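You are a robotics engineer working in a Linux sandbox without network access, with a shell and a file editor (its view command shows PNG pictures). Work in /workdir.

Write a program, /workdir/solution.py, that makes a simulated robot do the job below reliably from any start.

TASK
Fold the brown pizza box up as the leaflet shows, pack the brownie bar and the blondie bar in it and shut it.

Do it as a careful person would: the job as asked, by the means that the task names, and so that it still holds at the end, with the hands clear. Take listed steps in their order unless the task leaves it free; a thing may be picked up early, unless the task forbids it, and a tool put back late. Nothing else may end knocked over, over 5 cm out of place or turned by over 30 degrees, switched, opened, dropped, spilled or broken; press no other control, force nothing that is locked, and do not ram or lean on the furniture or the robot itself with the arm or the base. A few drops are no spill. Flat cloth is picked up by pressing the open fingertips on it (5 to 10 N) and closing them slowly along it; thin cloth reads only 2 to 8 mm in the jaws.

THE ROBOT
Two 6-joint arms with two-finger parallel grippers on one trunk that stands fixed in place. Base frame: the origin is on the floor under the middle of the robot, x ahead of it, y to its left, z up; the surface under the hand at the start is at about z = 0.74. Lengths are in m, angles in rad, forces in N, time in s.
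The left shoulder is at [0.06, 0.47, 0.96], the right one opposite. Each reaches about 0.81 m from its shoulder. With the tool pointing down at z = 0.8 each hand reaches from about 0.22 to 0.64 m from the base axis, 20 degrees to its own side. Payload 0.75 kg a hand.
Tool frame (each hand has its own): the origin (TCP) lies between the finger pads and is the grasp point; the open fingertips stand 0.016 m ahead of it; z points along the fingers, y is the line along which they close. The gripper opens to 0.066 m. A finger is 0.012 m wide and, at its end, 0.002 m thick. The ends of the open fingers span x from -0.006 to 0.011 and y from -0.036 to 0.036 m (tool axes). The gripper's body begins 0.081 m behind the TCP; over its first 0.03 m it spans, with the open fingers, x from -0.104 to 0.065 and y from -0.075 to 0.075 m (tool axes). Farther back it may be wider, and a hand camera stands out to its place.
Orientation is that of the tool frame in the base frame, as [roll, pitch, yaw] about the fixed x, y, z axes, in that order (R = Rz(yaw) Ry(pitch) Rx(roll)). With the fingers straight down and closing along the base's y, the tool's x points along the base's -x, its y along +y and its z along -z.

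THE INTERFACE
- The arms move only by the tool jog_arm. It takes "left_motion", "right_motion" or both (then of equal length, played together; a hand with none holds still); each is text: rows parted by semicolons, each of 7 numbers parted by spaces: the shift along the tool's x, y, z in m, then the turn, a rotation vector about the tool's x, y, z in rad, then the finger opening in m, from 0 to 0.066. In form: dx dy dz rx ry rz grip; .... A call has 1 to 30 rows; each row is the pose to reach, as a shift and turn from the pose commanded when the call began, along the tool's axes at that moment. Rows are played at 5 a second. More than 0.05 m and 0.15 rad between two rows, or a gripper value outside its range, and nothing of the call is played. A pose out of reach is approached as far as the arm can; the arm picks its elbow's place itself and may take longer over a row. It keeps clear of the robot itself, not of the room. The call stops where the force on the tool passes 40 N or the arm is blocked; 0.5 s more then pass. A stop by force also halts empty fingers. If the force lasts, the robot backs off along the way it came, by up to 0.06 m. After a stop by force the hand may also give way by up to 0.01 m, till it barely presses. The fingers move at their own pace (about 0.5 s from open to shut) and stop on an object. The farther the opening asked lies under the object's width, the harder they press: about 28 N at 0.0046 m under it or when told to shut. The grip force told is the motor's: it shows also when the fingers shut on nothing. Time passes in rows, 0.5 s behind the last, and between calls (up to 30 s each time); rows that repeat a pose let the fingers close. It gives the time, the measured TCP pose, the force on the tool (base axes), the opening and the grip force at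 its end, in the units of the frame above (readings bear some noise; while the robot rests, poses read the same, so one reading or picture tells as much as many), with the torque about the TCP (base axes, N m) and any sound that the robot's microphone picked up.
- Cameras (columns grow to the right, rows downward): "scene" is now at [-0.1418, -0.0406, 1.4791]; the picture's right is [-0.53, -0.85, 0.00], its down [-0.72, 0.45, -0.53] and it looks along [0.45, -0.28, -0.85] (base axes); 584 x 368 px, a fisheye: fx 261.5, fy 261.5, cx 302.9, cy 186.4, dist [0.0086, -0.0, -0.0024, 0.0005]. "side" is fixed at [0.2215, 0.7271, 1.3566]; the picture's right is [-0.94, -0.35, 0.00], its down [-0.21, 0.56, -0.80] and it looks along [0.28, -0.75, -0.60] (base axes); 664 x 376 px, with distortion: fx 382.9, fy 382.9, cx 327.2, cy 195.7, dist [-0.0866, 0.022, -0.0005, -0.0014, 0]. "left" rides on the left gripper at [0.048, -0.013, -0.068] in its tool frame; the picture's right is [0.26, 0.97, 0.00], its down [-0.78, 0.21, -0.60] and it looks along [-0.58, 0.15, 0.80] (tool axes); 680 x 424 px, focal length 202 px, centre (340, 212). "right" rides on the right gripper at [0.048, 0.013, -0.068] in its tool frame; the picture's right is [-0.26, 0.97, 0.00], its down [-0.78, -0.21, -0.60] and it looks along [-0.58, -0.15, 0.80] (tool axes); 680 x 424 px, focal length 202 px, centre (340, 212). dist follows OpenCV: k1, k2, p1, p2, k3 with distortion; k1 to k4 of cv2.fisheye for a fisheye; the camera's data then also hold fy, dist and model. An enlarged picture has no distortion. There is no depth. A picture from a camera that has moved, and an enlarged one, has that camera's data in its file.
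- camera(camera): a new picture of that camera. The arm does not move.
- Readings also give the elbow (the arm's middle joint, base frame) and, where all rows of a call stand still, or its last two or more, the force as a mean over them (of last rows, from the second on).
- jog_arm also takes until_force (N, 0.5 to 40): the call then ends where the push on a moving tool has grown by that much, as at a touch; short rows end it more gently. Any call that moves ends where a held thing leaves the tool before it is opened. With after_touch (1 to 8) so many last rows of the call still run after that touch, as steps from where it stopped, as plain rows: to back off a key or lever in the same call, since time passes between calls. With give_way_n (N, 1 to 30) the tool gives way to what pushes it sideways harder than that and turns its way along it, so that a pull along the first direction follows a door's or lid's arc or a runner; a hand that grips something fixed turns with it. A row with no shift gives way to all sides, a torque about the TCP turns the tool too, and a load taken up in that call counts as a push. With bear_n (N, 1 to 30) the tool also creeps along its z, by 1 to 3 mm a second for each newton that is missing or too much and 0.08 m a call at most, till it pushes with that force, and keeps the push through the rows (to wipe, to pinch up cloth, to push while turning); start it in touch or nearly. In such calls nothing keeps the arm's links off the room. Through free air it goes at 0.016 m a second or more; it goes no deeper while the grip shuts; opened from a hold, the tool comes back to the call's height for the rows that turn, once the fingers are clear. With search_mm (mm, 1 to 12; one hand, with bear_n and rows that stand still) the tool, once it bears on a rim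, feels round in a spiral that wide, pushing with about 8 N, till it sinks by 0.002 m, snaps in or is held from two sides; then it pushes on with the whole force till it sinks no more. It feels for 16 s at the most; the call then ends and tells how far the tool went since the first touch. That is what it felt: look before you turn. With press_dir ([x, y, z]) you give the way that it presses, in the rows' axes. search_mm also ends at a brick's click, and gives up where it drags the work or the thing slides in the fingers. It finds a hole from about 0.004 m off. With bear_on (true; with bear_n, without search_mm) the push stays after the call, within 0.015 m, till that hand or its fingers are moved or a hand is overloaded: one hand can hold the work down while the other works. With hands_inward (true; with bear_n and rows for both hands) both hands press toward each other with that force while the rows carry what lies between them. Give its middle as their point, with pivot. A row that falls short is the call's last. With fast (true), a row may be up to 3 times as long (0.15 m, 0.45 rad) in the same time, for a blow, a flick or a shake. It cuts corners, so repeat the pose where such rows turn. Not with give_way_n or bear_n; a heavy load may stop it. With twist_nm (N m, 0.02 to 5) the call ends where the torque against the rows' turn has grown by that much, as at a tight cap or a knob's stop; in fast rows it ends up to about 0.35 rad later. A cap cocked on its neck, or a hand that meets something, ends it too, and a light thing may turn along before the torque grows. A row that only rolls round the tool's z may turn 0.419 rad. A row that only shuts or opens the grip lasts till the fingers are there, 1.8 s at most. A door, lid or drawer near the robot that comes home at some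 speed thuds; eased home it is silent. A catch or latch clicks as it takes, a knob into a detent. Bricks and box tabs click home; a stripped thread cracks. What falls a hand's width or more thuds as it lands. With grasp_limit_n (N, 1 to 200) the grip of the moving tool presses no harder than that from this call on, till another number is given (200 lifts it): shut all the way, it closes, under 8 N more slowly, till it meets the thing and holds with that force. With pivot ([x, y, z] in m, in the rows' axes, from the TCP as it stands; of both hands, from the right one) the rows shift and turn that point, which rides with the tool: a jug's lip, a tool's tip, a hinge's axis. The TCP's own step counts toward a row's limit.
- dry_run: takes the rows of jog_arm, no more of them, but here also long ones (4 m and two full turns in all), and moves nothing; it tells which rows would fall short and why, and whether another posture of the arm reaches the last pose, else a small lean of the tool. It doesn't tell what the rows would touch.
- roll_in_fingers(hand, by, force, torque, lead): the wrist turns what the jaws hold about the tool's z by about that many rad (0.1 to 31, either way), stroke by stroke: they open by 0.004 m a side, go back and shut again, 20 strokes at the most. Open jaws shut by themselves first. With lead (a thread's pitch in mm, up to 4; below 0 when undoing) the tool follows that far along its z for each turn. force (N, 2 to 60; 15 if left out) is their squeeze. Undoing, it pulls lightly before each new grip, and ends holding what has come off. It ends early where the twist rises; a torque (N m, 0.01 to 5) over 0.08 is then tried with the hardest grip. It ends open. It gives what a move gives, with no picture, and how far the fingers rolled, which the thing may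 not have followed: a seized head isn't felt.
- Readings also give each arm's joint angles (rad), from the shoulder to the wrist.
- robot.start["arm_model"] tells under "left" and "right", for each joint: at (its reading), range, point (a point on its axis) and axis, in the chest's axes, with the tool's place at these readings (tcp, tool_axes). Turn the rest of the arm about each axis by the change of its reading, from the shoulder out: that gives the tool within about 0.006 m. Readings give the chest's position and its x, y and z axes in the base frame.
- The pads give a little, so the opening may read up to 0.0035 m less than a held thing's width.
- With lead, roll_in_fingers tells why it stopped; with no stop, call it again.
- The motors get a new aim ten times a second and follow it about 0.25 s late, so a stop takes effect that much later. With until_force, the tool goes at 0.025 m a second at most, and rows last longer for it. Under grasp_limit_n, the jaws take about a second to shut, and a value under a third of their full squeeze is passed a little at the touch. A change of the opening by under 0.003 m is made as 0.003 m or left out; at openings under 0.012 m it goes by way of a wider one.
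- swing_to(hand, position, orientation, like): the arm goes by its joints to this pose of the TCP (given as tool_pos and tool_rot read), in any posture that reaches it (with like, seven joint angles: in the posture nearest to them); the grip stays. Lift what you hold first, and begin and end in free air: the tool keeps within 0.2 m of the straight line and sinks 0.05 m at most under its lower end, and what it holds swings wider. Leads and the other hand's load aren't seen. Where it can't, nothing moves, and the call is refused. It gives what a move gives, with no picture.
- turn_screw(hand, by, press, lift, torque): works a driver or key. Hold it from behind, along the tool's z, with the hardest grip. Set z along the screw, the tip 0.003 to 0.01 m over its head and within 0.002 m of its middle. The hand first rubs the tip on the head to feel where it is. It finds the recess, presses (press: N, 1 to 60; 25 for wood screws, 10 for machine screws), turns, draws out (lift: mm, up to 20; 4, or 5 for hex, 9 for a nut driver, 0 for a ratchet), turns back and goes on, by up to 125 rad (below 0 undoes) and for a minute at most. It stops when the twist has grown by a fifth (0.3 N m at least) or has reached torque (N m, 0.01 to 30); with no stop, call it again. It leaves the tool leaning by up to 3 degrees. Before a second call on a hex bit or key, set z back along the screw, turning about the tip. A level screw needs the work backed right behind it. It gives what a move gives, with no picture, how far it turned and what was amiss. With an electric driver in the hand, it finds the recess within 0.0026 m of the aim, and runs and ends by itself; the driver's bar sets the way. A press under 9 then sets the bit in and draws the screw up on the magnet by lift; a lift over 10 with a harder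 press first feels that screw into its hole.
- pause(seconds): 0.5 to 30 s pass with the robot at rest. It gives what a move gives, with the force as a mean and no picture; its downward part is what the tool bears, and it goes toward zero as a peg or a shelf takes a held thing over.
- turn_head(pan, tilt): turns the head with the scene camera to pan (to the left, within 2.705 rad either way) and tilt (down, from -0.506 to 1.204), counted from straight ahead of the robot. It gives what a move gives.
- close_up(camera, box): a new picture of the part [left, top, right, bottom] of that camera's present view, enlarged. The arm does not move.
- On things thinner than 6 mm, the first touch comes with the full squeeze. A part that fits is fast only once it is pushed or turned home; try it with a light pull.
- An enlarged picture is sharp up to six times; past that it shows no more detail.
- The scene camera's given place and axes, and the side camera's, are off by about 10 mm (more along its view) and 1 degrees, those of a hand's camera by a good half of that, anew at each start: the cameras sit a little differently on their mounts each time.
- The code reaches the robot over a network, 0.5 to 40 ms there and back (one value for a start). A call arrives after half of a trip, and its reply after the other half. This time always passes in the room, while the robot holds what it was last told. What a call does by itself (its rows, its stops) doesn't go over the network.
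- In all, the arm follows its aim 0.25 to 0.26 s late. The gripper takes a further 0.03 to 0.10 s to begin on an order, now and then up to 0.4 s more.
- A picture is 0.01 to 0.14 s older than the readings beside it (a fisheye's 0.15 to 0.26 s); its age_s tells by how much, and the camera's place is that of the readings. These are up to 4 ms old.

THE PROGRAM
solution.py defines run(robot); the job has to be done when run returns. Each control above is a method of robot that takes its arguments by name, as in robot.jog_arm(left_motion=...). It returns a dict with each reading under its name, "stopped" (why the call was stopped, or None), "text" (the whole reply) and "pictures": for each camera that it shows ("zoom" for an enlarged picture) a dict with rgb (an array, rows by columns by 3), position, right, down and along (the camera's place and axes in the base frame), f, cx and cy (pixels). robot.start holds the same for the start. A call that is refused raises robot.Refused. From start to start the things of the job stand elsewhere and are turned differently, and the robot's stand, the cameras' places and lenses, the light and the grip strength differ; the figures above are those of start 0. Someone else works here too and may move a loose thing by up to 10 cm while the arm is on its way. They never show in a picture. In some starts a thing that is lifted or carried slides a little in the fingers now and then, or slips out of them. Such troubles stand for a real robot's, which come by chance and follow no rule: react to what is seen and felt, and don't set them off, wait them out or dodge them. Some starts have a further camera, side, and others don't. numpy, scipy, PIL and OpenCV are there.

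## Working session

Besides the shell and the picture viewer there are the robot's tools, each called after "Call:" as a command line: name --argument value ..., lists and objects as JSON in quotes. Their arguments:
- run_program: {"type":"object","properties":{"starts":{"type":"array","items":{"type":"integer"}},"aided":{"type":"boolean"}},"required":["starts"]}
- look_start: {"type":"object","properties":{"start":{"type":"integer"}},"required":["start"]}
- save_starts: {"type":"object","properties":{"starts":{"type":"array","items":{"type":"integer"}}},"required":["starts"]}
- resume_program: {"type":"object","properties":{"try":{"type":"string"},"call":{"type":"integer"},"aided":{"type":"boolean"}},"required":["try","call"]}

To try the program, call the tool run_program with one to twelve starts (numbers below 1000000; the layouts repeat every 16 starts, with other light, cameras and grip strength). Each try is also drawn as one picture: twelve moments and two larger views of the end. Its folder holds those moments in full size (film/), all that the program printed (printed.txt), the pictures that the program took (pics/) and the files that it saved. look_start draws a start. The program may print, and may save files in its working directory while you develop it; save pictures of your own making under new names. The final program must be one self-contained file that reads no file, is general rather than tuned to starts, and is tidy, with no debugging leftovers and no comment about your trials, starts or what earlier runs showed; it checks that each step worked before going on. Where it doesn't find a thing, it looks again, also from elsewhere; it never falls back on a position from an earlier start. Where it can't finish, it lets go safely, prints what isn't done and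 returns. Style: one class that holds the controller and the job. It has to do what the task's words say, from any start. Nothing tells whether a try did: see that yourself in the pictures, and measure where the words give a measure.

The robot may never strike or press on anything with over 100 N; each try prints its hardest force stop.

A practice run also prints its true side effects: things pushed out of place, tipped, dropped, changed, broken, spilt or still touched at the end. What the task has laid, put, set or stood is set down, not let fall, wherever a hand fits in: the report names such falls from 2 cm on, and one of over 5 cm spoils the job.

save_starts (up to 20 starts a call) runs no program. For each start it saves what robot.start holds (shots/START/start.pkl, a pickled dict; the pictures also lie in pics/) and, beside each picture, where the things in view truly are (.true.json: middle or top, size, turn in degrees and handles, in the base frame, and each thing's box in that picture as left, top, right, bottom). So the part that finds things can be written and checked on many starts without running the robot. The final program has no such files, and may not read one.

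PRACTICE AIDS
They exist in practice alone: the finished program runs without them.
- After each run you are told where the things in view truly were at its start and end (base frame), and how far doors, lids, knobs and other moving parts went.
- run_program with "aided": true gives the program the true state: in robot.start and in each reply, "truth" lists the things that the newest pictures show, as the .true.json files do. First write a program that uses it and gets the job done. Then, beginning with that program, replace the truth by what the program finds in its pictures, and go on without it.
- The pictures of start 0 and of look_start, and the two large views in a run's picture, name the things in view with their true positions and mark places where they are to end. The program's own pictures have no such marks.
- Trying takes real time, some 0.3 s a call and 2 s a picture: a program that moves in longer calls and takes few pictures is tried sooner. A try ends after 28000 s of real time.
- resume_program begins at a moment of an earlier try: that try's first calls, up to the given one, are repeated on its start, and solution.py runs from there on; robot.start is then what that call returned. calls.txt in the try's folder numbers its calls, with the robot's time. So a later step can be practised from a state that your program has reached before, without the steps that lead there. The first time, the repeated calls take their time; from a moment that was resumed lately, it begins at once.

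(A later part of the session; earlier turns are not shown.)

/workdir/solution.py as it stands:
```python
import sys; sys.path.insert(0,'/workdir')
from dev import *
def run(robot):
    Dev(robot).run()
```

Call:
run_program --starts '[0,5,9,6]' --aided true

```text
start 0: the program ran to its end; ended at 647 s after 276 calls; force stops 0; side effects: none; picture: runs/047_start0/film.png
truly, at the start (base frame, m): brown pizza box middle [0.379, -0.023, 0.741], turned 23.0 degrees; brownie bar middle [0.297, -0.291, 0.75], turned 17.0 degrees; brown pizza box inside top [0.379, -0.022, 0.742], turned 23.0 degrees; blondie bar middle [0.534, -0.29, 0.75], turned 3.0 degrees; brown pizza box back wall middle [0.331, 0.088, 0.741], turned to -0.0 degrees (shut 90.0, open 0.0); brown pizza box left side middle [0.272, -0.069, 0.741], turned to 0.0 degrees (shut 90.0, open 0.0); brown pizza box left back ear middle [0.225, 0.041, 0.741], turned to 0.0 degrees (shut 90.0, open 0.0); brown pizza box right side middle [0.487, 0.023, 0.741], turned to 0.0 degrees (shut 90.0, open 0.0); brown pizza box right back ear middle [0.439, 0.133, 0.741], turned to 0.0 degrees (shut 90.0, open 0.0); brown pizza box front wall middle [0.427, -0.134, 0.741], turned to -0.0 degrees (shut 90.0, open 0.0); brown pizza box lid middle [0.285, 0.195, 0.741], turned to 0.0 degrees (shut 90.0, open 0.0); brown pizza box wall top middle [0.438, -0.16, 0.741], turned to -0.0 degrees (shut 90.0, open 0.0); brown pizza box left front ear middle [0.32, -0.181, 0.741], turned to -0.0 degrees (shut 90.0, open 0.0); brown pizza box right front ear middle [0.534, -0.088, 0.741], turned to -0.0 degrees (shut 90.0, open 0.0); brown pizza box left lid wing middle [0.184, 0.156, 0.741],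 turned to 0.0 degrees (shut 90.0, open 0.0); brown pizza box inner wall middle [0.449, -0.186, 0.741], turned to -0.0 degrees (shut 90.0, open 0.0)
truly, at the end (base frame, m): brown pizza box middle [0.371, 0.103, 0.741], turned 7.0 degrees; brownie bar middle [0.297, -0.291, 0.75], turned 17.0 degrees; brown pizza box inside top [0.371, 0.104, 0.742], turned 7.0 degrees; blondie bar middle [0.534, -0.29, 0.75], turned 3.0 degrees; brown pizza box lid middle [0.344, 0.339, 0.741], turned to 0.0 degrees (shut 90.0, open 0.0); brown pizza box left back ear middle [0.265, 0.211, 0.767], turned to 1.1 degrees (shut 90.0, open 0.0); brown pizza box left lid wing middle [0.236, 0.33, 0.741], turned to 0.1 degrees (shut 90.0, open 0.0); brown pizza box back wall middle [0.357, 0.222, 0.741], turned to -0.0 degrees (shut 90.0, open 0.0); brown pizza box lid flap middle [0.331, 0.451, 0.741], turned to 0.2 degrees (shut 90.0, open 0.0); brown pizza box right back ear middle [0.457, 0.233, 0.765], turned to -0.5 degrees (shut 90.0, open 0.0); brown pizza box right lid wing middle [0.451, 0.355, 0.741], turned to 0.2 degrees (shut 90.0, open 0.0); brown pizza box left side middle [0.278, 0.092, 0.767], turned to 83.2 degrees (shut 90.0, open 0.0); brown pizza box right side middle [0.471, 0.114, 0.765], turned to 69.6 degrees (shut 90.0, open 0.0); brown pizza box inner wall middle [0.389, -0.051, 0.783], turned to 17.6 degrees (shut 90.0, open 0.0); brown pizza box wall top middle [0.388, -0.043, 0.756], turned to 42.7 degrees (shut 90.0, open 0.0); brown pizza box left front ear middle [0.318, -0.003, 0.77], turned to 76.9 degrees (shut 90.0, open 0.0)
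truly, parts that move: brown pizza box back wall turns from 90 (shut) to 0 (open) degrees: -0 at the start, -2.8 to 0.5 on the way, -0 at the end; brown pizza box left side turns from 90 (shut) to 0 (open) degrees: 0 at the start, 0 to 142.5 on the way, 83.2 at the end; brown pizza box left back ear turns from 90 (shut) to 0 (open) degrees: 0 at the start, -9.8 to 1.1 on the way, 1.1 at the end; brown pizza box right side turns from 90 (shut) to 0 (open) degrees: 0 at the start, 0 to 144.3 on the way, 69.6 at the end; brown pizza box right back ear turns from 90 (shut) to 0 (open) degrees: 0 at the start, -13.4 to 1.2 on the way, -0.5 at the end; brown pizza box front wall turns from 90 (shut) to 0 (open) degrees: -0 at the start, -0.1 to 92.5 on the way, 14.6 at the end; brown pizza box lid turns from 90 (shut) to 0 (open) degrees: 0 at the start, -1.6 to 0.3 on the way, 0 at the end; brown pizza box wall top turns from 90 (shut) to 0 (open) degrees: -0 at the start, -0 to 81.7 on the way, 42.7 at the end
1/83 FFE:90/82 FBE:0/-0 NS:90/82 NFE:90/81
  fit#212 hover 16/268 UNSURE dbox [-0.2 -1.6  0.4] true-fit [-37.4  65.1   2.5] front:90/52 top:90/43 inner:90/18 FS:90/83 FFE:90/82 NS:90/82 NFE:90/81 NBE:-2/-0
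peak err [-3.9  1.4 -2.5]  BOX [-37.6  63.5   2.9]
  fit#217 pinch_fold 60/322 UNSURE dbox [-7.2  1.7 -0.4] true-fit [-30.4  61.8   3.3] front:90/52 top:90/43 inner:90/18 FS:91/83 FFE:90/82 FBE:1/-0 NS:90/82 NFE:90/81
SETBACK the near back ear does not stay up 
box 0.85 [367.   44.   11.5] 
  fit#229 look 243/281  dbox [-11.7  17.2  -2. ] true-fit [-1.3  1.8  0.8] front:88/52 top:92/43 inner:92/18 FS:84/83 FFE:89/82 FBE:-2/-0 NS:87/82 NFE:91/81
  fit#232 look 318/373  dbox [ 1.5 -0.1  0.2] true-fit [-2.4  1.5  0.7] front:88/52 top:91/43 inner:91/18 FFE:85/82 NS:84/82 NFE:90/81
  fit#238 hover 78/248 UNSURE dbox [ 0.9  7.8 -0.1] true-fit [-12.4  45.7   0.1] front:88/5 top:91/43 inner:91/44 back:0/-3 FS:84/71 FFE:85/26 NFE:90/77
STOPPED 239 pinch_fold/fold_ear stopped in row 25 (left hand): the arm was blocked; the commanded pose is now the measured
KEY 239 stopped in row 25 (left hand) the arm was blocked; the commanded pose is now the measured one
KEY 239 stops so far 1
SETBACK stopped in row 25 (left hand): the arm was blocked; the commanded pose is now the measured one front=4 top=50 inner=39 back=-2 lid=-2 FS=70 FFE=27 NS=85 NFE=77 BOX [ 32.6  49.5 -12.6] TILT 2
box 0.90 [383.   80.    7.8] front=15 top=43 inner=18 back=-0 lid=0 FFE=45 NS=83 BOX [14.6 41.5 -2.8]
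  fit#250 look 228/275  dbox [-9.2 20.6 -1.9] true-fit [-2.8  2.4  1. ] front:86/15 top:92/43 inner:93/18 FS:68/70 FFE:86/45 FBE:2/-0 NS:87/83 NFE:89/77 NBE:91/1
  fit#253 look 299/364  dbox [0.9 1.  0.1] true-fit [-3.3  1.3  0.9] front:86/15 top:92/43 inner:93/18 FFE:85/45 FBE:0/-0 NS:86/83 NFE:90/77 NBE:-7/1
REACH right [  54.5 -113.8   97.6] [ 0.9  1.2  0.3 -0.   1.7  0.8]  BOX [-3.3  1.1  0.9]
SETBACK a pose is out of reach 
box 0.89 [383.  76.   8.] 
  fit#266 look 225/274  dbox [-9.  23.5 -2.1] true-fit [-3.   3.5  1. ] front:86/15 top:92/43 inner:93/18 FFE:85/45 FBE:-1/-0 NS:87/83 NFE:90/77 NBE:-7/1
  fit#269 look 354/424  dbox [1.2 1.8 0.2] true-fit [-3.7  0.7  0.8] front:83/15 top:92/43 inner:92/18 FFE:87/45 NS:85/83 NFE:91/77 NBE:0/1
REACH right [  58.  -108.7   81.4] [ 0.9  1.3  0.2 -0.   1.7  0.8] 
SETBACK a pose is out of reach 
Not done (a pose is out of reach): folding the back ears in, raising the back wall, folding the wings and the flap in, packing the bars, shutting the lid

start 5: the program ran to its end; ended at 830 s after 336 calls; force stops 0; side effects: bake box left front ear is still touched; picture: runs/047_start5/film.png
truly, at the start (base frame, m): brown pizza box middle [0.396, -0.021, 0.741], turned -16.0 degrees; brownie bar middle [0.284, -0.301, 0.75], turned 9.0 degrees; brown pizza box inside top [0.397, -0.02, 0.742], turned -16.0 degrees; blondie bar middle [0.453, -0.312, 0.75], turned 29.0 degrees; brown pizza box left side middle [0.284, 0.011, 0.741], turned to 0.0 degrees (shut 90.0, open 0.0); brown pizza box back wall middle [0.429, 0.095, 0.741], turned to -0.0 degrees (shut 90.0, open 0.0); brown pizza box left back ear middle [0.317, 0.127, 0.741], turned to 0.0 degrees (shut 90.0, open 0.0); brown pizza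 box front wall middle [0.363, -0.137, 0.741], turned to -0.0 degrees (shut 90.0, open 0.0); brown pizza box left front ear middle [0.251, -0.106, 0.741], turned to -0.0 degrees (shut 90.0, open 0.0); brown pizza box right side middle [0.509, -0.053, 0.741], turned to 0.0 degrees (shut 90.0, open 0.0); brown pizza box wall top middle [0.355, -0.164, 0.741], turned to -0.0 degrees (shut 90.0, open 0.0); brown pizza box inner wall middle [0.348, -0.191, 0.741], turned to -0.0 degrees (shut 90.0, open 0.0); brown pizza box right back ear middle [0.541, 0.063, 0.741], turned to 0.0 degrees (shut 90.0, open 0.0); brown pizza box right front ear middle [0.475, -0.17, 0.741], turned to -0.0 degrees (shut 90.0, open 0.0); brown pizza box lid middle [0.461, 0.208, 0.741], turned to 0.0 degrees (shut 90.0, open 0.0); brown pizza box left lid wing middle [0.358, 0.241, 0.741], turned to 0.0 degrees (shut 90.0, open 0.0)
truly, at the end (base frame, m): brown pizza box middle [0.457, -0.012, 0.741], turned 2.0 degrees; brownie bar middle [0.284, -0.301, 0.75], turned 9.0 degrees; brown pizza box inside top [0.457, -0.011, 0.742], turned 2.0 degrees; blondie bar middle [0.453, -0.312, 0.75], turned 29.0 degrees; brown pizza box left front ear middle [0.395, -0.107, 0.771], turned to 90.1 degrees (shut 90.0, open 0.0); brown pizza box front wall middle [0.461, -0.132, 0.748], turned to 16.3 degrees (shut 90.0, open 0.0); brown pizza box inner wall middle [0.462, -0.158, 0.785], turned to 42.0 degrees (shut 90.0, open 0.0); brown pizza box wall top middle [0.462, -0.158, 0.757], turned to 36.1 degrees (shut 90.0, open 0.0); brown pizza box left side middle [0.363, -0.015, 0.767], turned to 81.6 degrees (shut 90.0, open 0.0); brown pizza box right front ear middle [0.527, -0.108, 0.77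], turned to 77.8 degrees (shut 90.0, open 0.0); brown pizza box lid middle [0.449, 0.226, 0.741], turned to 0.0 degrees (shut 90.0, open 0.0); brown pizza box right back ear middle [0.548, 0.111, 0.768], turned to -0.5 degrees (shut 90.0, open 0.0); brown pizza box right side middle [0.552, -0.009, 0.767], turned to 82.5 degrees (shut 90.0, open 0.0); brown pizza box back wall middle [0.453, 0.109, 0.742], turned to -0.5 degrees (shut 90.0, open 0.0); brown pizza box right lid wing middle [0.557, 0.233, 0.742], turned to 0.8 degrees (shut 90.0, open 0.0); brown pizza box left back ear middle [0.387, 0.077, 0.771], turned to 92.1 degrees (shut 90.0, open 0.0)
truly, parts that move: brown pizza box left side turns from 90 (shut) to 0 (open) degrees: 0 at the start, 0 to 141.7 on the way, 81.6 at the end; brown pizza box back wall turns from 90 (shut) to 0 (open) degrees: -0 at the start, -0.6 to 1.8 on the way, -0.5 at the end; brown pizza box left back ear turns from 90 (shut) to 0 (open) degrees: 0 at the start, -8.5 to 154.9 on the way, 92.1 at the end; brown pizza box front wall turns from 90 (shut) to 0 (open) degrees: -0 at the start, -0.2 to 93.3 on the way, 16.3 at the end; brown pizza box left front ear turns from 90 (shut) to 0 (open) degrees: -0 at the start, -8.6 to 135.5 on the way, 90.1 at the end; brown pizza box right side turns from 90 (shut) to 0 (open) degrees: 0 at the start, 0 to 142.5 on the way, 82.5 at the end; brown pizza box wall top turns from 90 (shut) to 0 (open) degrees: -0 at the start, -0 to 67.4 on the way, 36.1 at the end; brown pizza box inner wall turns from 90 (shut) to 0 (open) degrees: -0 at the start, -0 to 85.2 on the way, 42 at the end
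5 hover 238/274  dbox [-2.4  3.4  0.3] true-fit [ 2.8 -0.6  0.5] front:87/16 top:92/36 inner:92/42 FS:92/92 FFE:78/91 NS:85/82 NFE:89/78 NBE:4/86
peak err [-2.3  1.6 -1.6] NS=67 BOX [ 3.6 -1.4  0.5]
  fit#270 pinch_fold 305/334  dbox [ 2.4 -2.2  0.2] true-fit [1.2 0.8 0.3] front:87/16 top:92/36 inner:92/42 FFE:78/91 FBE:-2/-0 NS:84/69 NFE:88/78 NBE:86/89
REACH left [ 87.8 125.5  99.9] [ 0.6  1.2  0.2  0.   1.7 -1. ] FS=82 FFE=78 NS=70 NFE=89 NBE=89 BOX [0.1 0.8 0.9]
SETBACK a pose is out of reach 
box 0.92 [479.  -16.    0.2] NFE=78
  fit#286 look 245/313  dbox [-14.6 -11.7   0.4] true-fit [1.6 3.7 0.5] front:79/16 top:91/36 inner:93/42 FS:83/82 FFE:80/78 NS:86/70 NFE:92/78 NBE:92/89
  fit#289 look 321/457  dbox [0.3 1.4 0.3] true-fit [1.6 2.2 0.2] front:76/16 top:94/36 inner:95/42 FFE:77/78 FBE:-1/-0 NS:91/70 NFE:88/78 NBE:73/89
  fit#296 hover 233/297  dbox [-0.   3.5 -0.1] true-fit [1.9 1.4 0.3] front:76/16 top:94/36 inner:95/42 FS:83/92 FFE:77/90 NS:91/70 NFE:88/78 NBE:75/89
peak err [ 1.   1.6 -3.4] FS=92 FFE=88 NS=83 NBE=148 BOX [-1.2  9.7 -0.8] TILT 2
  fit#300 pinch_fold 318/369  dbox [-6.3  5.3  0.4] true-fit [2.1 1.3 0.5] front:76/16 top:94/36 inner:95/42 FS:91/90 FFE:77/90 FBE:-4/-0 NS:85/82 NFE:83/78 NBE:72/89
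  fit#307 hover 241/312  dbox [1.3 2.7 0.6] true-fit [3.  0.4 1.1] front:76/16 top:94/36 inner:95/42 FS:88/83 FFE:77/90 FBE:-5/-0 NFE:83/78 NBE:75/89
peak err [3.9 0.5 1.6] FS=84 NS=81 NBE=155 BOX [ 3.6  3.4 -1.3] TILT 1
  fit#311 pinch_fold 323/361  dbox [-0.5  0.   0.2] true-fit [1.1 1.4 0.8] front:77/16 top:94/36 inner:95/42 FS:84/84 FFE:77/90 FBE:-3/-0 NS:83/82 NFE:81/78 NBE:92/92
REACH left [ 92.  139.3 102.6] [ 0.6  1.2  0.2  0.1  1.8 -1. ] FS=82 FFE=78 NS=87 NFE=89 NBE=92 BOX [1.1 1.3 0.3]
SETBACK a pose is out of reach 
box 0.92 [467.  -4.   0.] NS=81 NFE=78 BOX [-0.9 -0.7  0.3]
  fit#327 look 279/321  dbox [-10.1 -11.3   1.4] true-fit [1.1 2.3 0.8] front:77/16 top:94/36 inner:95/42 FS:83/82 FFE:79/78 FBE:-2/-0 NFE:81/78 NBE:95/92
  fit#330 look 337/414  dbox [-1.2  1.   0.1] true-fit [2.7 1.5 0.7] front:77/16 top:94/36 inner:96/42 FFE:76/78 FBE:-1/-0 NS:84/81 NFE:77/78 NBE:90/92
REACH left [ 88.5 146.6 103.6] [ 0.6  1.2  0.2  0.1  1.8 -1. ] NFE=90 BOX [2.  2.4 0.1]
SETBACK a pose is out of reach 
Not done (a pose is out of reach): folding the back ears in, raising the back wall, folding the wings and the flap in, packing the bars, shutting the lid
The hands could not be parked (row 1 steps farther than a row can; nothing moved).

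start 9: the program ran to its end; ended at 325 s after 164 calls; force stops 0; side effects: none; picture: runs/047_start9/film.png
truly, at the start (base frame, m): brown pizza box middle [0.344, 0.151, 0.741], turned 25.0 degrees; brownie bar middle [0.497, -0.1, 0.75], turned 44.0 degrees; brown pizza box inside top [0.343, 0.152, 0.742], turned 25.0 degrees; blondie bar middle [0.635, 0.196, 0.75], turned 5.0 degrees; brown pizza box right back ear middle [0.398, 0.309, 0.741], turned to 0.0 degrees (shut 90.0, open 0.0); brown pizza box back wall middle [0.292, 0.26, 0.741], turned to -0.0 degrees (shut 90.0, open 0.0); brown pizza box left front ear middle [0.29, -0.009, 0.741], turned to -0.0 degrees (shut 90.0, open 0.0); brown pizza box inner wall middle [0.419, -0.009, 0.741], turned to -0.0 degrees (shut 90.0, open 0.0); brown pizza box wall top middle [0.407, 0.016, 0.741], turned to -0.0 degrees (shut 90.0, open 0.0); brown pizza box front wall middle [0.395, 0.042, 0.741], turned to -0.0 degrees (shut 90.0, open 0.0); brown pizza box right lid wing middle [0.339, 0.416, 0.741], turned to 0.0 degrees (shut 90.0, open 0.0); brown pizza box right side middle [0.45, 0.201, 0.741], turned to 0.0 degrees (shut 90.0, open 0.0); brown pizza box lid middle [0.243, 0.366, 0.741], turned to 0.0 degrees (shut 90.0, open 0.0); brown pizza box left back ear middle [0.187, 0.21, 0.741], turned to 0.0 degrees (shut 90.0, open 0.0); brown pizza box left side middle [0.238, 0.101, 0.741], turned to 0.0 degrees (shut 90.0, open 0.0); brown pizza box left lid wing middle [0.143, 0.324, 0.741], turned to 0.0 degrees (shut 90.0, open 0.0)
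truly, at the end (base frame, m): brown pizza box middle [0.386, 0.004, 0.741], turned 7.0 degrees; brownie bar middle [0.611, -0.176, 0.75], turned 27.0 degrees; brown pizza box inside top [0.386, 0.005, 0.742], turned 7.0 degrees; blondie bar middle [0.635, 0.196, 0.75], turned 5.0 degrees; brown pizza box left front ear middle [0.332, -0.102, 0.77], turned to 77.4 degrees (shut 90.0, open 0.0); brown pizza box front wall middle [0.401, -0.116, 0.741], turned to 0.0 degrees (shut 90.0, open 0.0); brown pizza box left side middle [0.292, -0.008, 0.767], turned to 82.6 degrees (shut 90.0, open 0.0); brown pizza box wall top middle [0.404, -0.144, 0.741], turned to 0.1 degrees (shut 90.0, open 0.0); brown pizza box inner wall middle [0.408, -0.172, 0.741], turned to 0.4 degrees (shut 90.0, open 0.0); brown pizza box right front ear middle [0.496, -0.105, 0.766], turned to -0.7 degrees (shut 90.0, open 0.0); brown pizza box right side middle [0.48, 0.015, 0.767], turned to 80.7 degrees (shut 90.0, open 0.0); brown pizza box right back ear middle [0.466, 0.135, 0.766], turned to -0.8 degrees (shut 90.0, open 0.0); brown pizza box lid middle [0.357, 0.24, 0.741], turned to -0.0 degrees (shut 90.0, open 0.0); brown pizza box back wall middle [0.371, 0.124, 0.741], turned to 0.0 degrees (shut 90.0, open 0.0); brown pizza box left back ear middle [0.277, 0.111, 0.766], turned to -0.5 degrees (shut 90.0, open 0.0); brown pizza box right lid wing middle [0.464, 0.257, 0.741], turned to 0.2 degrees (shut 90.0, open 0.0)
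truly, parts that move: brown pizza box right back ear turns from 90 (shut) to 0 (open) degrees: 0 at the start, -5.2 to 1.1 on the way, -0.8 at the end; brown pizza box back wall turns from 90 (shut) to 0 (open) degrees: -0 at the start, -0 to 0.4 on the way, 0 at the end; brown pizza box left front ear turns from 90 (shut) to 0 (open) degrees: -0 at the start, -8.9 to 134.7 on the way, 77.4 at the end; brown pizza box inner wall turns from 90 (shut) to 0 (open) degrees: -0 at the start, -0 to 0.5 on the way, 0.4 at the end; brown pizza box wall top turns from 90 (shut) to 0 (open) degrees: -0 at the start, -0.4 to 0.4 on the way, 0.1 at the end; brown pizza box front wall turns from 90 (shut) to 0 (open) degrees: -0 at the start, -0.1 to 0.2 on the way, 0 at the end; brown pizza box right lid wing turns from 90 (shut) to 0 (open) degrees: 0 at the start, 0 to 0.2 on the way, 0.2 at the end; brown pizza box right side turns from 90 (shut) to 0 (open) degrees: 0 at the start, 0 to 140.2 on the way, 80.7 at the end
.6 -0.1  0.3  3.   1.9 -2.8] [  3.9   1.8 -12.4] [-0.2  0.5 -0.3]
   [ 0.6  0.4 -0.4 -1.7  1.1 -0.8] [-5.4  4.6 -2.2] [ 0.8 -1.2  0.4]
CHECKPOINT stage0 call 104 t 170.2
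  fit#109 pry 262/294  dbox [-0.6  0.   0.1] true-fit [ 3.4 -1.1 -0.5] NS:3/0
level 0.8  BOX [ 3.4 -1.2 -0.4]
caught err [-0.3 -7.2  0.6] 
lift err [-1.3 -4.8 -6.8] NS=18 BOX [ 5.4 -3.2  0.8]
scoop err [-6.3  0.1  2.2] NS=62
  fit#115 pry 269/307  dbox [ 2.8 -1.6  1. ] true-fit [ 2.6 -1.6 -0.2] NS:27/28
  fit#120 pry 136/158  dbox [-6.7  3.7  0.6] true-fit [ 2.2  2.8 -0.3] FS:2/0
level 1.0 NS=28 BOX [ 3.2  2.  -0.3]
caught err [-0.8 -4.3  7.1] FS=7
lift err [-4.6 -0.6  1.8] FS=37
scoop err [-3.4 -2.5  0.7] FS=74
  fit#126 pry 160/176  dbox [ 0.2  2.1 -0. ] true-fit [ 2.  -0.1 -0.2] FS:36/35
  fit#130 hover 162/191  dbox [-3.4 -3.   0.3] true-fit [ 1.2 -2.3 -0.5] FS:37/34 NS:28/28
125 err [ 5.2 -0.   5.4] FS=113 BOX [ 1.6 -1.9  0. ]
peak err [-1.3 -0.8  0.5] FS=140 FFE=-5 FBE=-5
  fit#136 crease_side 177/186  dbox [-1.4 -2.6  0. ] true-fit [ 3.   0.7 -0. ] FS:81/81 FFE:-2/-1 FBE:-6/-1
  fit#141 hover 279/347  dbox [-3.5 -3.8 -0.7] true-fit [ 2.3 -3.7  0.1] FBE:-6/-1 NS:26/28
125 err [-2.8  0.9  0.1] FS=81 FFE=-1 FBE=-1 NS=122 BOX [ 3.1 -3.2  0.1]
peak err [ 0.2  0.8 -0.8] NS=142 NFE=-9 NBE=-9
  fit#148 crease_side 268/322  dbox [ 0.7 -2.   0.2] true-fit [ 3.4 -1.2 -0.1] FFE:-0/-1 FBE:-6/-1 NS:85/83 NFE:-23/-0
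CHECKPOINT stage1 call 148 t 280.3
  fit#151 hover 45/153 UNSURE dbox [ 0.8 -3.5  0. ] true-fit [ 2.5  2.1 -0.2] FBE:-6/-1 NFE:-22/-0
peak err [ 0.4 -3.2 -1.7] NS=86 NFE=135 NBE=-0 BOX [ 3.3 -1.3 -0.1]
  fit#156 pinch_fold 186/260  dbox [ 1.  -2.6  0.3] true-fit [ 2.3  1.3 -0.5] FFE:-2/-1 FBE:-6/-1 NS:87/83 NFE:78/78
REACH right [ 108.  -125.5   98.4] [ 0.6  1.2  0.2  0.1  1.8 -1.1] NS=83 NFE=78 BOX [ 2.3  1.5 -0.5]
SETBACK a pose is out of reach 
REACH right [ 100.5 -132.8  113.1] [ 0.6  1.2  0.3  0.1  1.8 -1.1]  BOX [-4.7  0.5 -0.5]
SETBACK a pose is out of reach 
REACH right [ 100.4 -132.8  113.1] [ 0.6  1.2  0.3  0.1  1.8 -1.1] 
SETBACK a pose is out of reach 
REACH right [ 100.4 -132.9  113.1] [ 0.6  1.2  0.3  0.1  1.8 -1.1] 
SETBACK a pose is out of reach 
Not done (a pose is out of reach): folding the front ears in, locking the front wall, folding the back ears in, raising the back wall, folding the wings and the flap in, packing the bars, shutting the lid
REACH right [ 100.4 -132.9  113.1] [ 0.6  1.2  0.3  0.1  1.8 -1.1] 
The hands could not be parked (a pose is out of reach).

start 6: the program ran to its end; ended at 197 s after 140 calls; force stops 0; side effects: none; picture: runs/047_start6/film.png
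truly, at the start (base frame, m): brown pizza box middle [0.323, 0.017, 0.741], turned -20.0 degrees; brownie bar middle [0.306, -0.319, 0.75], turned 12.0 degrees; brown pizza box inside top [0.324, 0.019, 0.742], turned -20.0 degrees; blondie bar middle [0.463, -0.345, 0.75], turned 21.0 degrees; brown pizza box right side middle [0.433, -0.023, 0.741], turned to 0.0 degrees (shut 90.0, open 0.0); brown pizza box front wall middle [0.281, -0.096, 0.741], turned to -0.0 degrees (shut 90.0, open 0.0); brown pizza box back wall middle [0.365, 0.131, 0.741], turned to -0.0 degrees (shut 90.0, open 0.0); brown pizza box right front ear middle [0.39, -0.137, 0.741], turned to -0.0 degrees (shut 90.0, open 0.0); brown pizza box wall top middle [0.271, -0.122, 0.741], turned to -0.0 degrees (shut 90.0, open 0.0); brown pizza box left side middle [0.213, 0.058, 0.741], turned to 0.0 degrees (shut 90.0, open 0.0); brown pizza box right back ear middle [0.474, 0.089, 0.741], turned to 0.0 degrees (shut 90.0, open 0.0); brown pizza box inner wall middle [0.262, -0.149, 0.741], turned to -0.0 degrees (shut 90.0, open 0.0); brown pizza box left front ear middle [0.172, -0.056, 0.741], turned to -0.0 degrees (shut 90.0, open 0.0); brown pizza box left back ear middle [0.255, 0.171, 0.741], turned to 0.0 degrees (shut 90.0, open 0.0); brown pizza box lid middle [0.406, 0.24, 0.741], turned to 0.0 degrees (shut 90.0, open 0.0); brown pizza box right lid wing middle [0.509, 0.206, 0.741], turned to 0.0 degrees (shut 90.0, open 0.0)
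truly, at the end (base frame, m): brown pizza box middle [0.323, 0.017, 0.741], turned -20.0 degrees; brownie bar middle [0.306, -0.319, 0.75], turned 12.0 degrees; brown pizza box inside top [0.324, 0.019, 0.742], turned -20.0 degrees; blondie bar middle [0.463, -0.345, 0.75], turned 21.0 degrees; brown pizza box left lid wing middle [0.306, 0.282, 0.741], turned to 0.0 degrees (shut 90.0, open 0.0); brown pizza box lid flap middle [0.445, 0.346, 0.741], turned to 0.0 degrees (shut 90.0, open 0.0); brown pizza box lid middle [0.406, 0.24, 0.741], turned to 0.0 degrees (shut 90.0, open 0.0); brown pizza box left back ear middle [0.255, 0.171, 0.741], turned to 0.0 degrees (shut 90.0, open 0.0); brown pizza box inner wall middle [0.262, -0.149, 0.741], turned to -0.0 degrees (shut 90.0, open 0.0); brown pizza box back wall middle [0.365, 0.131, 0.741], turned to -0.0 degrees (shut 90.0, open 0.0); brown pizza box right front ear middle [0.39, -0.137, 0.741], turned to -0.0 degrees (shut 90.0, open 0.0); brown pizza box wall top middle [0.271, -0.122, 0.741], turned to -0.0 degrees (shut 90.0, open 0.0); brown pizza box right lid wing middle [0.509, 0.206, 0.741], turned to 0.0 degrees (shut 90.0, open 0.0); brown pizza box front wall middle [0.281, -0.096, 0.741], turned to -0.0 degrees (shut 90.0, open 0.0); brown pizza box right back ear middle [0.474, 0.089, 0.741], turned to 0.0 degrees (shut 90.0, open 0.0); brown pizza box left side middle [0.213, 0.058, 0.741], turned to 0.0 degrees (shut 90.0, open 0.0)
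truly, parts that move: brown pizza box right side turns from 90 (shut) to 0 (open) degrees: 0 at the start, 0 to 0 on the way, 0 at the end; brown pizza box front wall turns from 90 (shut) to 0 (open) degrees: -0 at the start, -0 to -0 on the way, -0 at the end; brown pizza box back wall turns from 90 (shut) to 0 (open) degrees: -0 at the start, -0 to -0 on the way, -0 at the end; brown pizza box right front ear turns from 90 (shut) to 0 (open) degrees: -0 at the start, -0 to -0 on the way, -0 at the end; brown pizza box wall top turns from 90 (shut) to 0 (open) degrees: -0 at the start, -0 to -0 on the way, -0 at the end; brown pizza box left side turns from 90 (shut) to 0 (open) degrees: 0 at the start, 0 to 0 on the way, 0 at the end; brown pizza box right back ear turns from 90 (shut) to 0 (open) degrees: 0 at the start, 0 to 0 on the way, 0 at the end; brown pizza box inner wall turns from 90 (shut) to 0 (open) degrees: -0 at the start, -0 to -0 on the way, -0 at the end
KEY 1 left joints allow a turn about the tool's z of [3.491, -2.443]
KEY 1 right joints allow a turn about the tool's z of [2.443, -3.491]
KEY 3 left_mean force [3.04, -2.14, 1.39]
KEY 3 right_mean force [2.94, 1.26, 0.53]
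KEY 4 taken 
box 0.67 [299.   8. -22.]  BOX [-76.    9.  -24.4]
316 of 375  BOX [24.   9.   1.6]
236 of 313 
252 of 268 
283 of 311 
200 of 237 
140 of 371 
173 of 417 
41 of 330 
181 of 372 
224 of 464 
123 of 373 
197 of 450 
SETBACK the views of the blank do not agree 
box 0.67 [299.   4. -22.] 
318 of 358  BOX [24.  13.   1.6]
241 of 318 
250 of 266 
279 of 309 
200 of 239 
380 of 453 
217 of 454 
54 of 357 
202 of 373 
348 of 480 
93 of 342 
197 of 459 
SETBACK the views of the blank do not agree 
box 0.67 [299.   4. -22.] 
313 of 361 
234 of 316 
254 of 268 
276 of 309 
203 of 238 
377 of 450 
219 of 446 
153 of 374 
162 of 364 
344 of 478 
95 of 342 
194 of 453 
SETBACK the views of the blank do not agree 
box 0.67 [299.   4. -22.] 
317 of 359 
243 of 317 
258 of 269 
282 of 309 
203 of 237 
136 of 376 
211 of 441 
247 of 380 
205 of 374 
348 of 477 
126 of 370 
164 of 448 
adjusted 325 [5, 3]  BOX [ 7.9  4.9 -0.2]
   [ 0.3 -0.2  0.1  1.   0.4 -1.6] [ 2.8 -2.2 -3.4] [-0.6  0.4  0.2]
   [-1.7 -1.2  0.5  6.  -0.5  3.4] [-3.  -1.7 -4.2] [ 0.3 -0.  -0.7]
SETBACK the views of the blank do not agree 
Not done (the views of the blank do not agree): finding the box, raising the side walls, folding the front ears in, locking the front wall, folding the back ears in, raising the back wall, folding the wings and the flap in, packing the bars, shutting the lid
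```

```bash
cd /workdir; ls; wc -l job.py dev.py mock.py
```

```text
__pycache__
dev.py
e.py
edit1.py
edit2.py
ev.py
fing.py
flat0.py
geo.py
job.py
job_v1.py
kin0.py
lib0.py
lib1.py
mk.sh
mock.py
mont.py
pics
runs
shots
show.py
solution.py
srch.py
start0
t1.py
t10.py
t11.py
t12.py
t13.py
t14.py
t15.py
t16.py
t17.py
t2.py
t3.py
t4.py
t5.py
t6.py
t7.py
t8.py
t9.py
tile.py
tmp
top.py
vis.py
 1455 job.py
  121 dev.py
   64 mock.py
 1640 total
```

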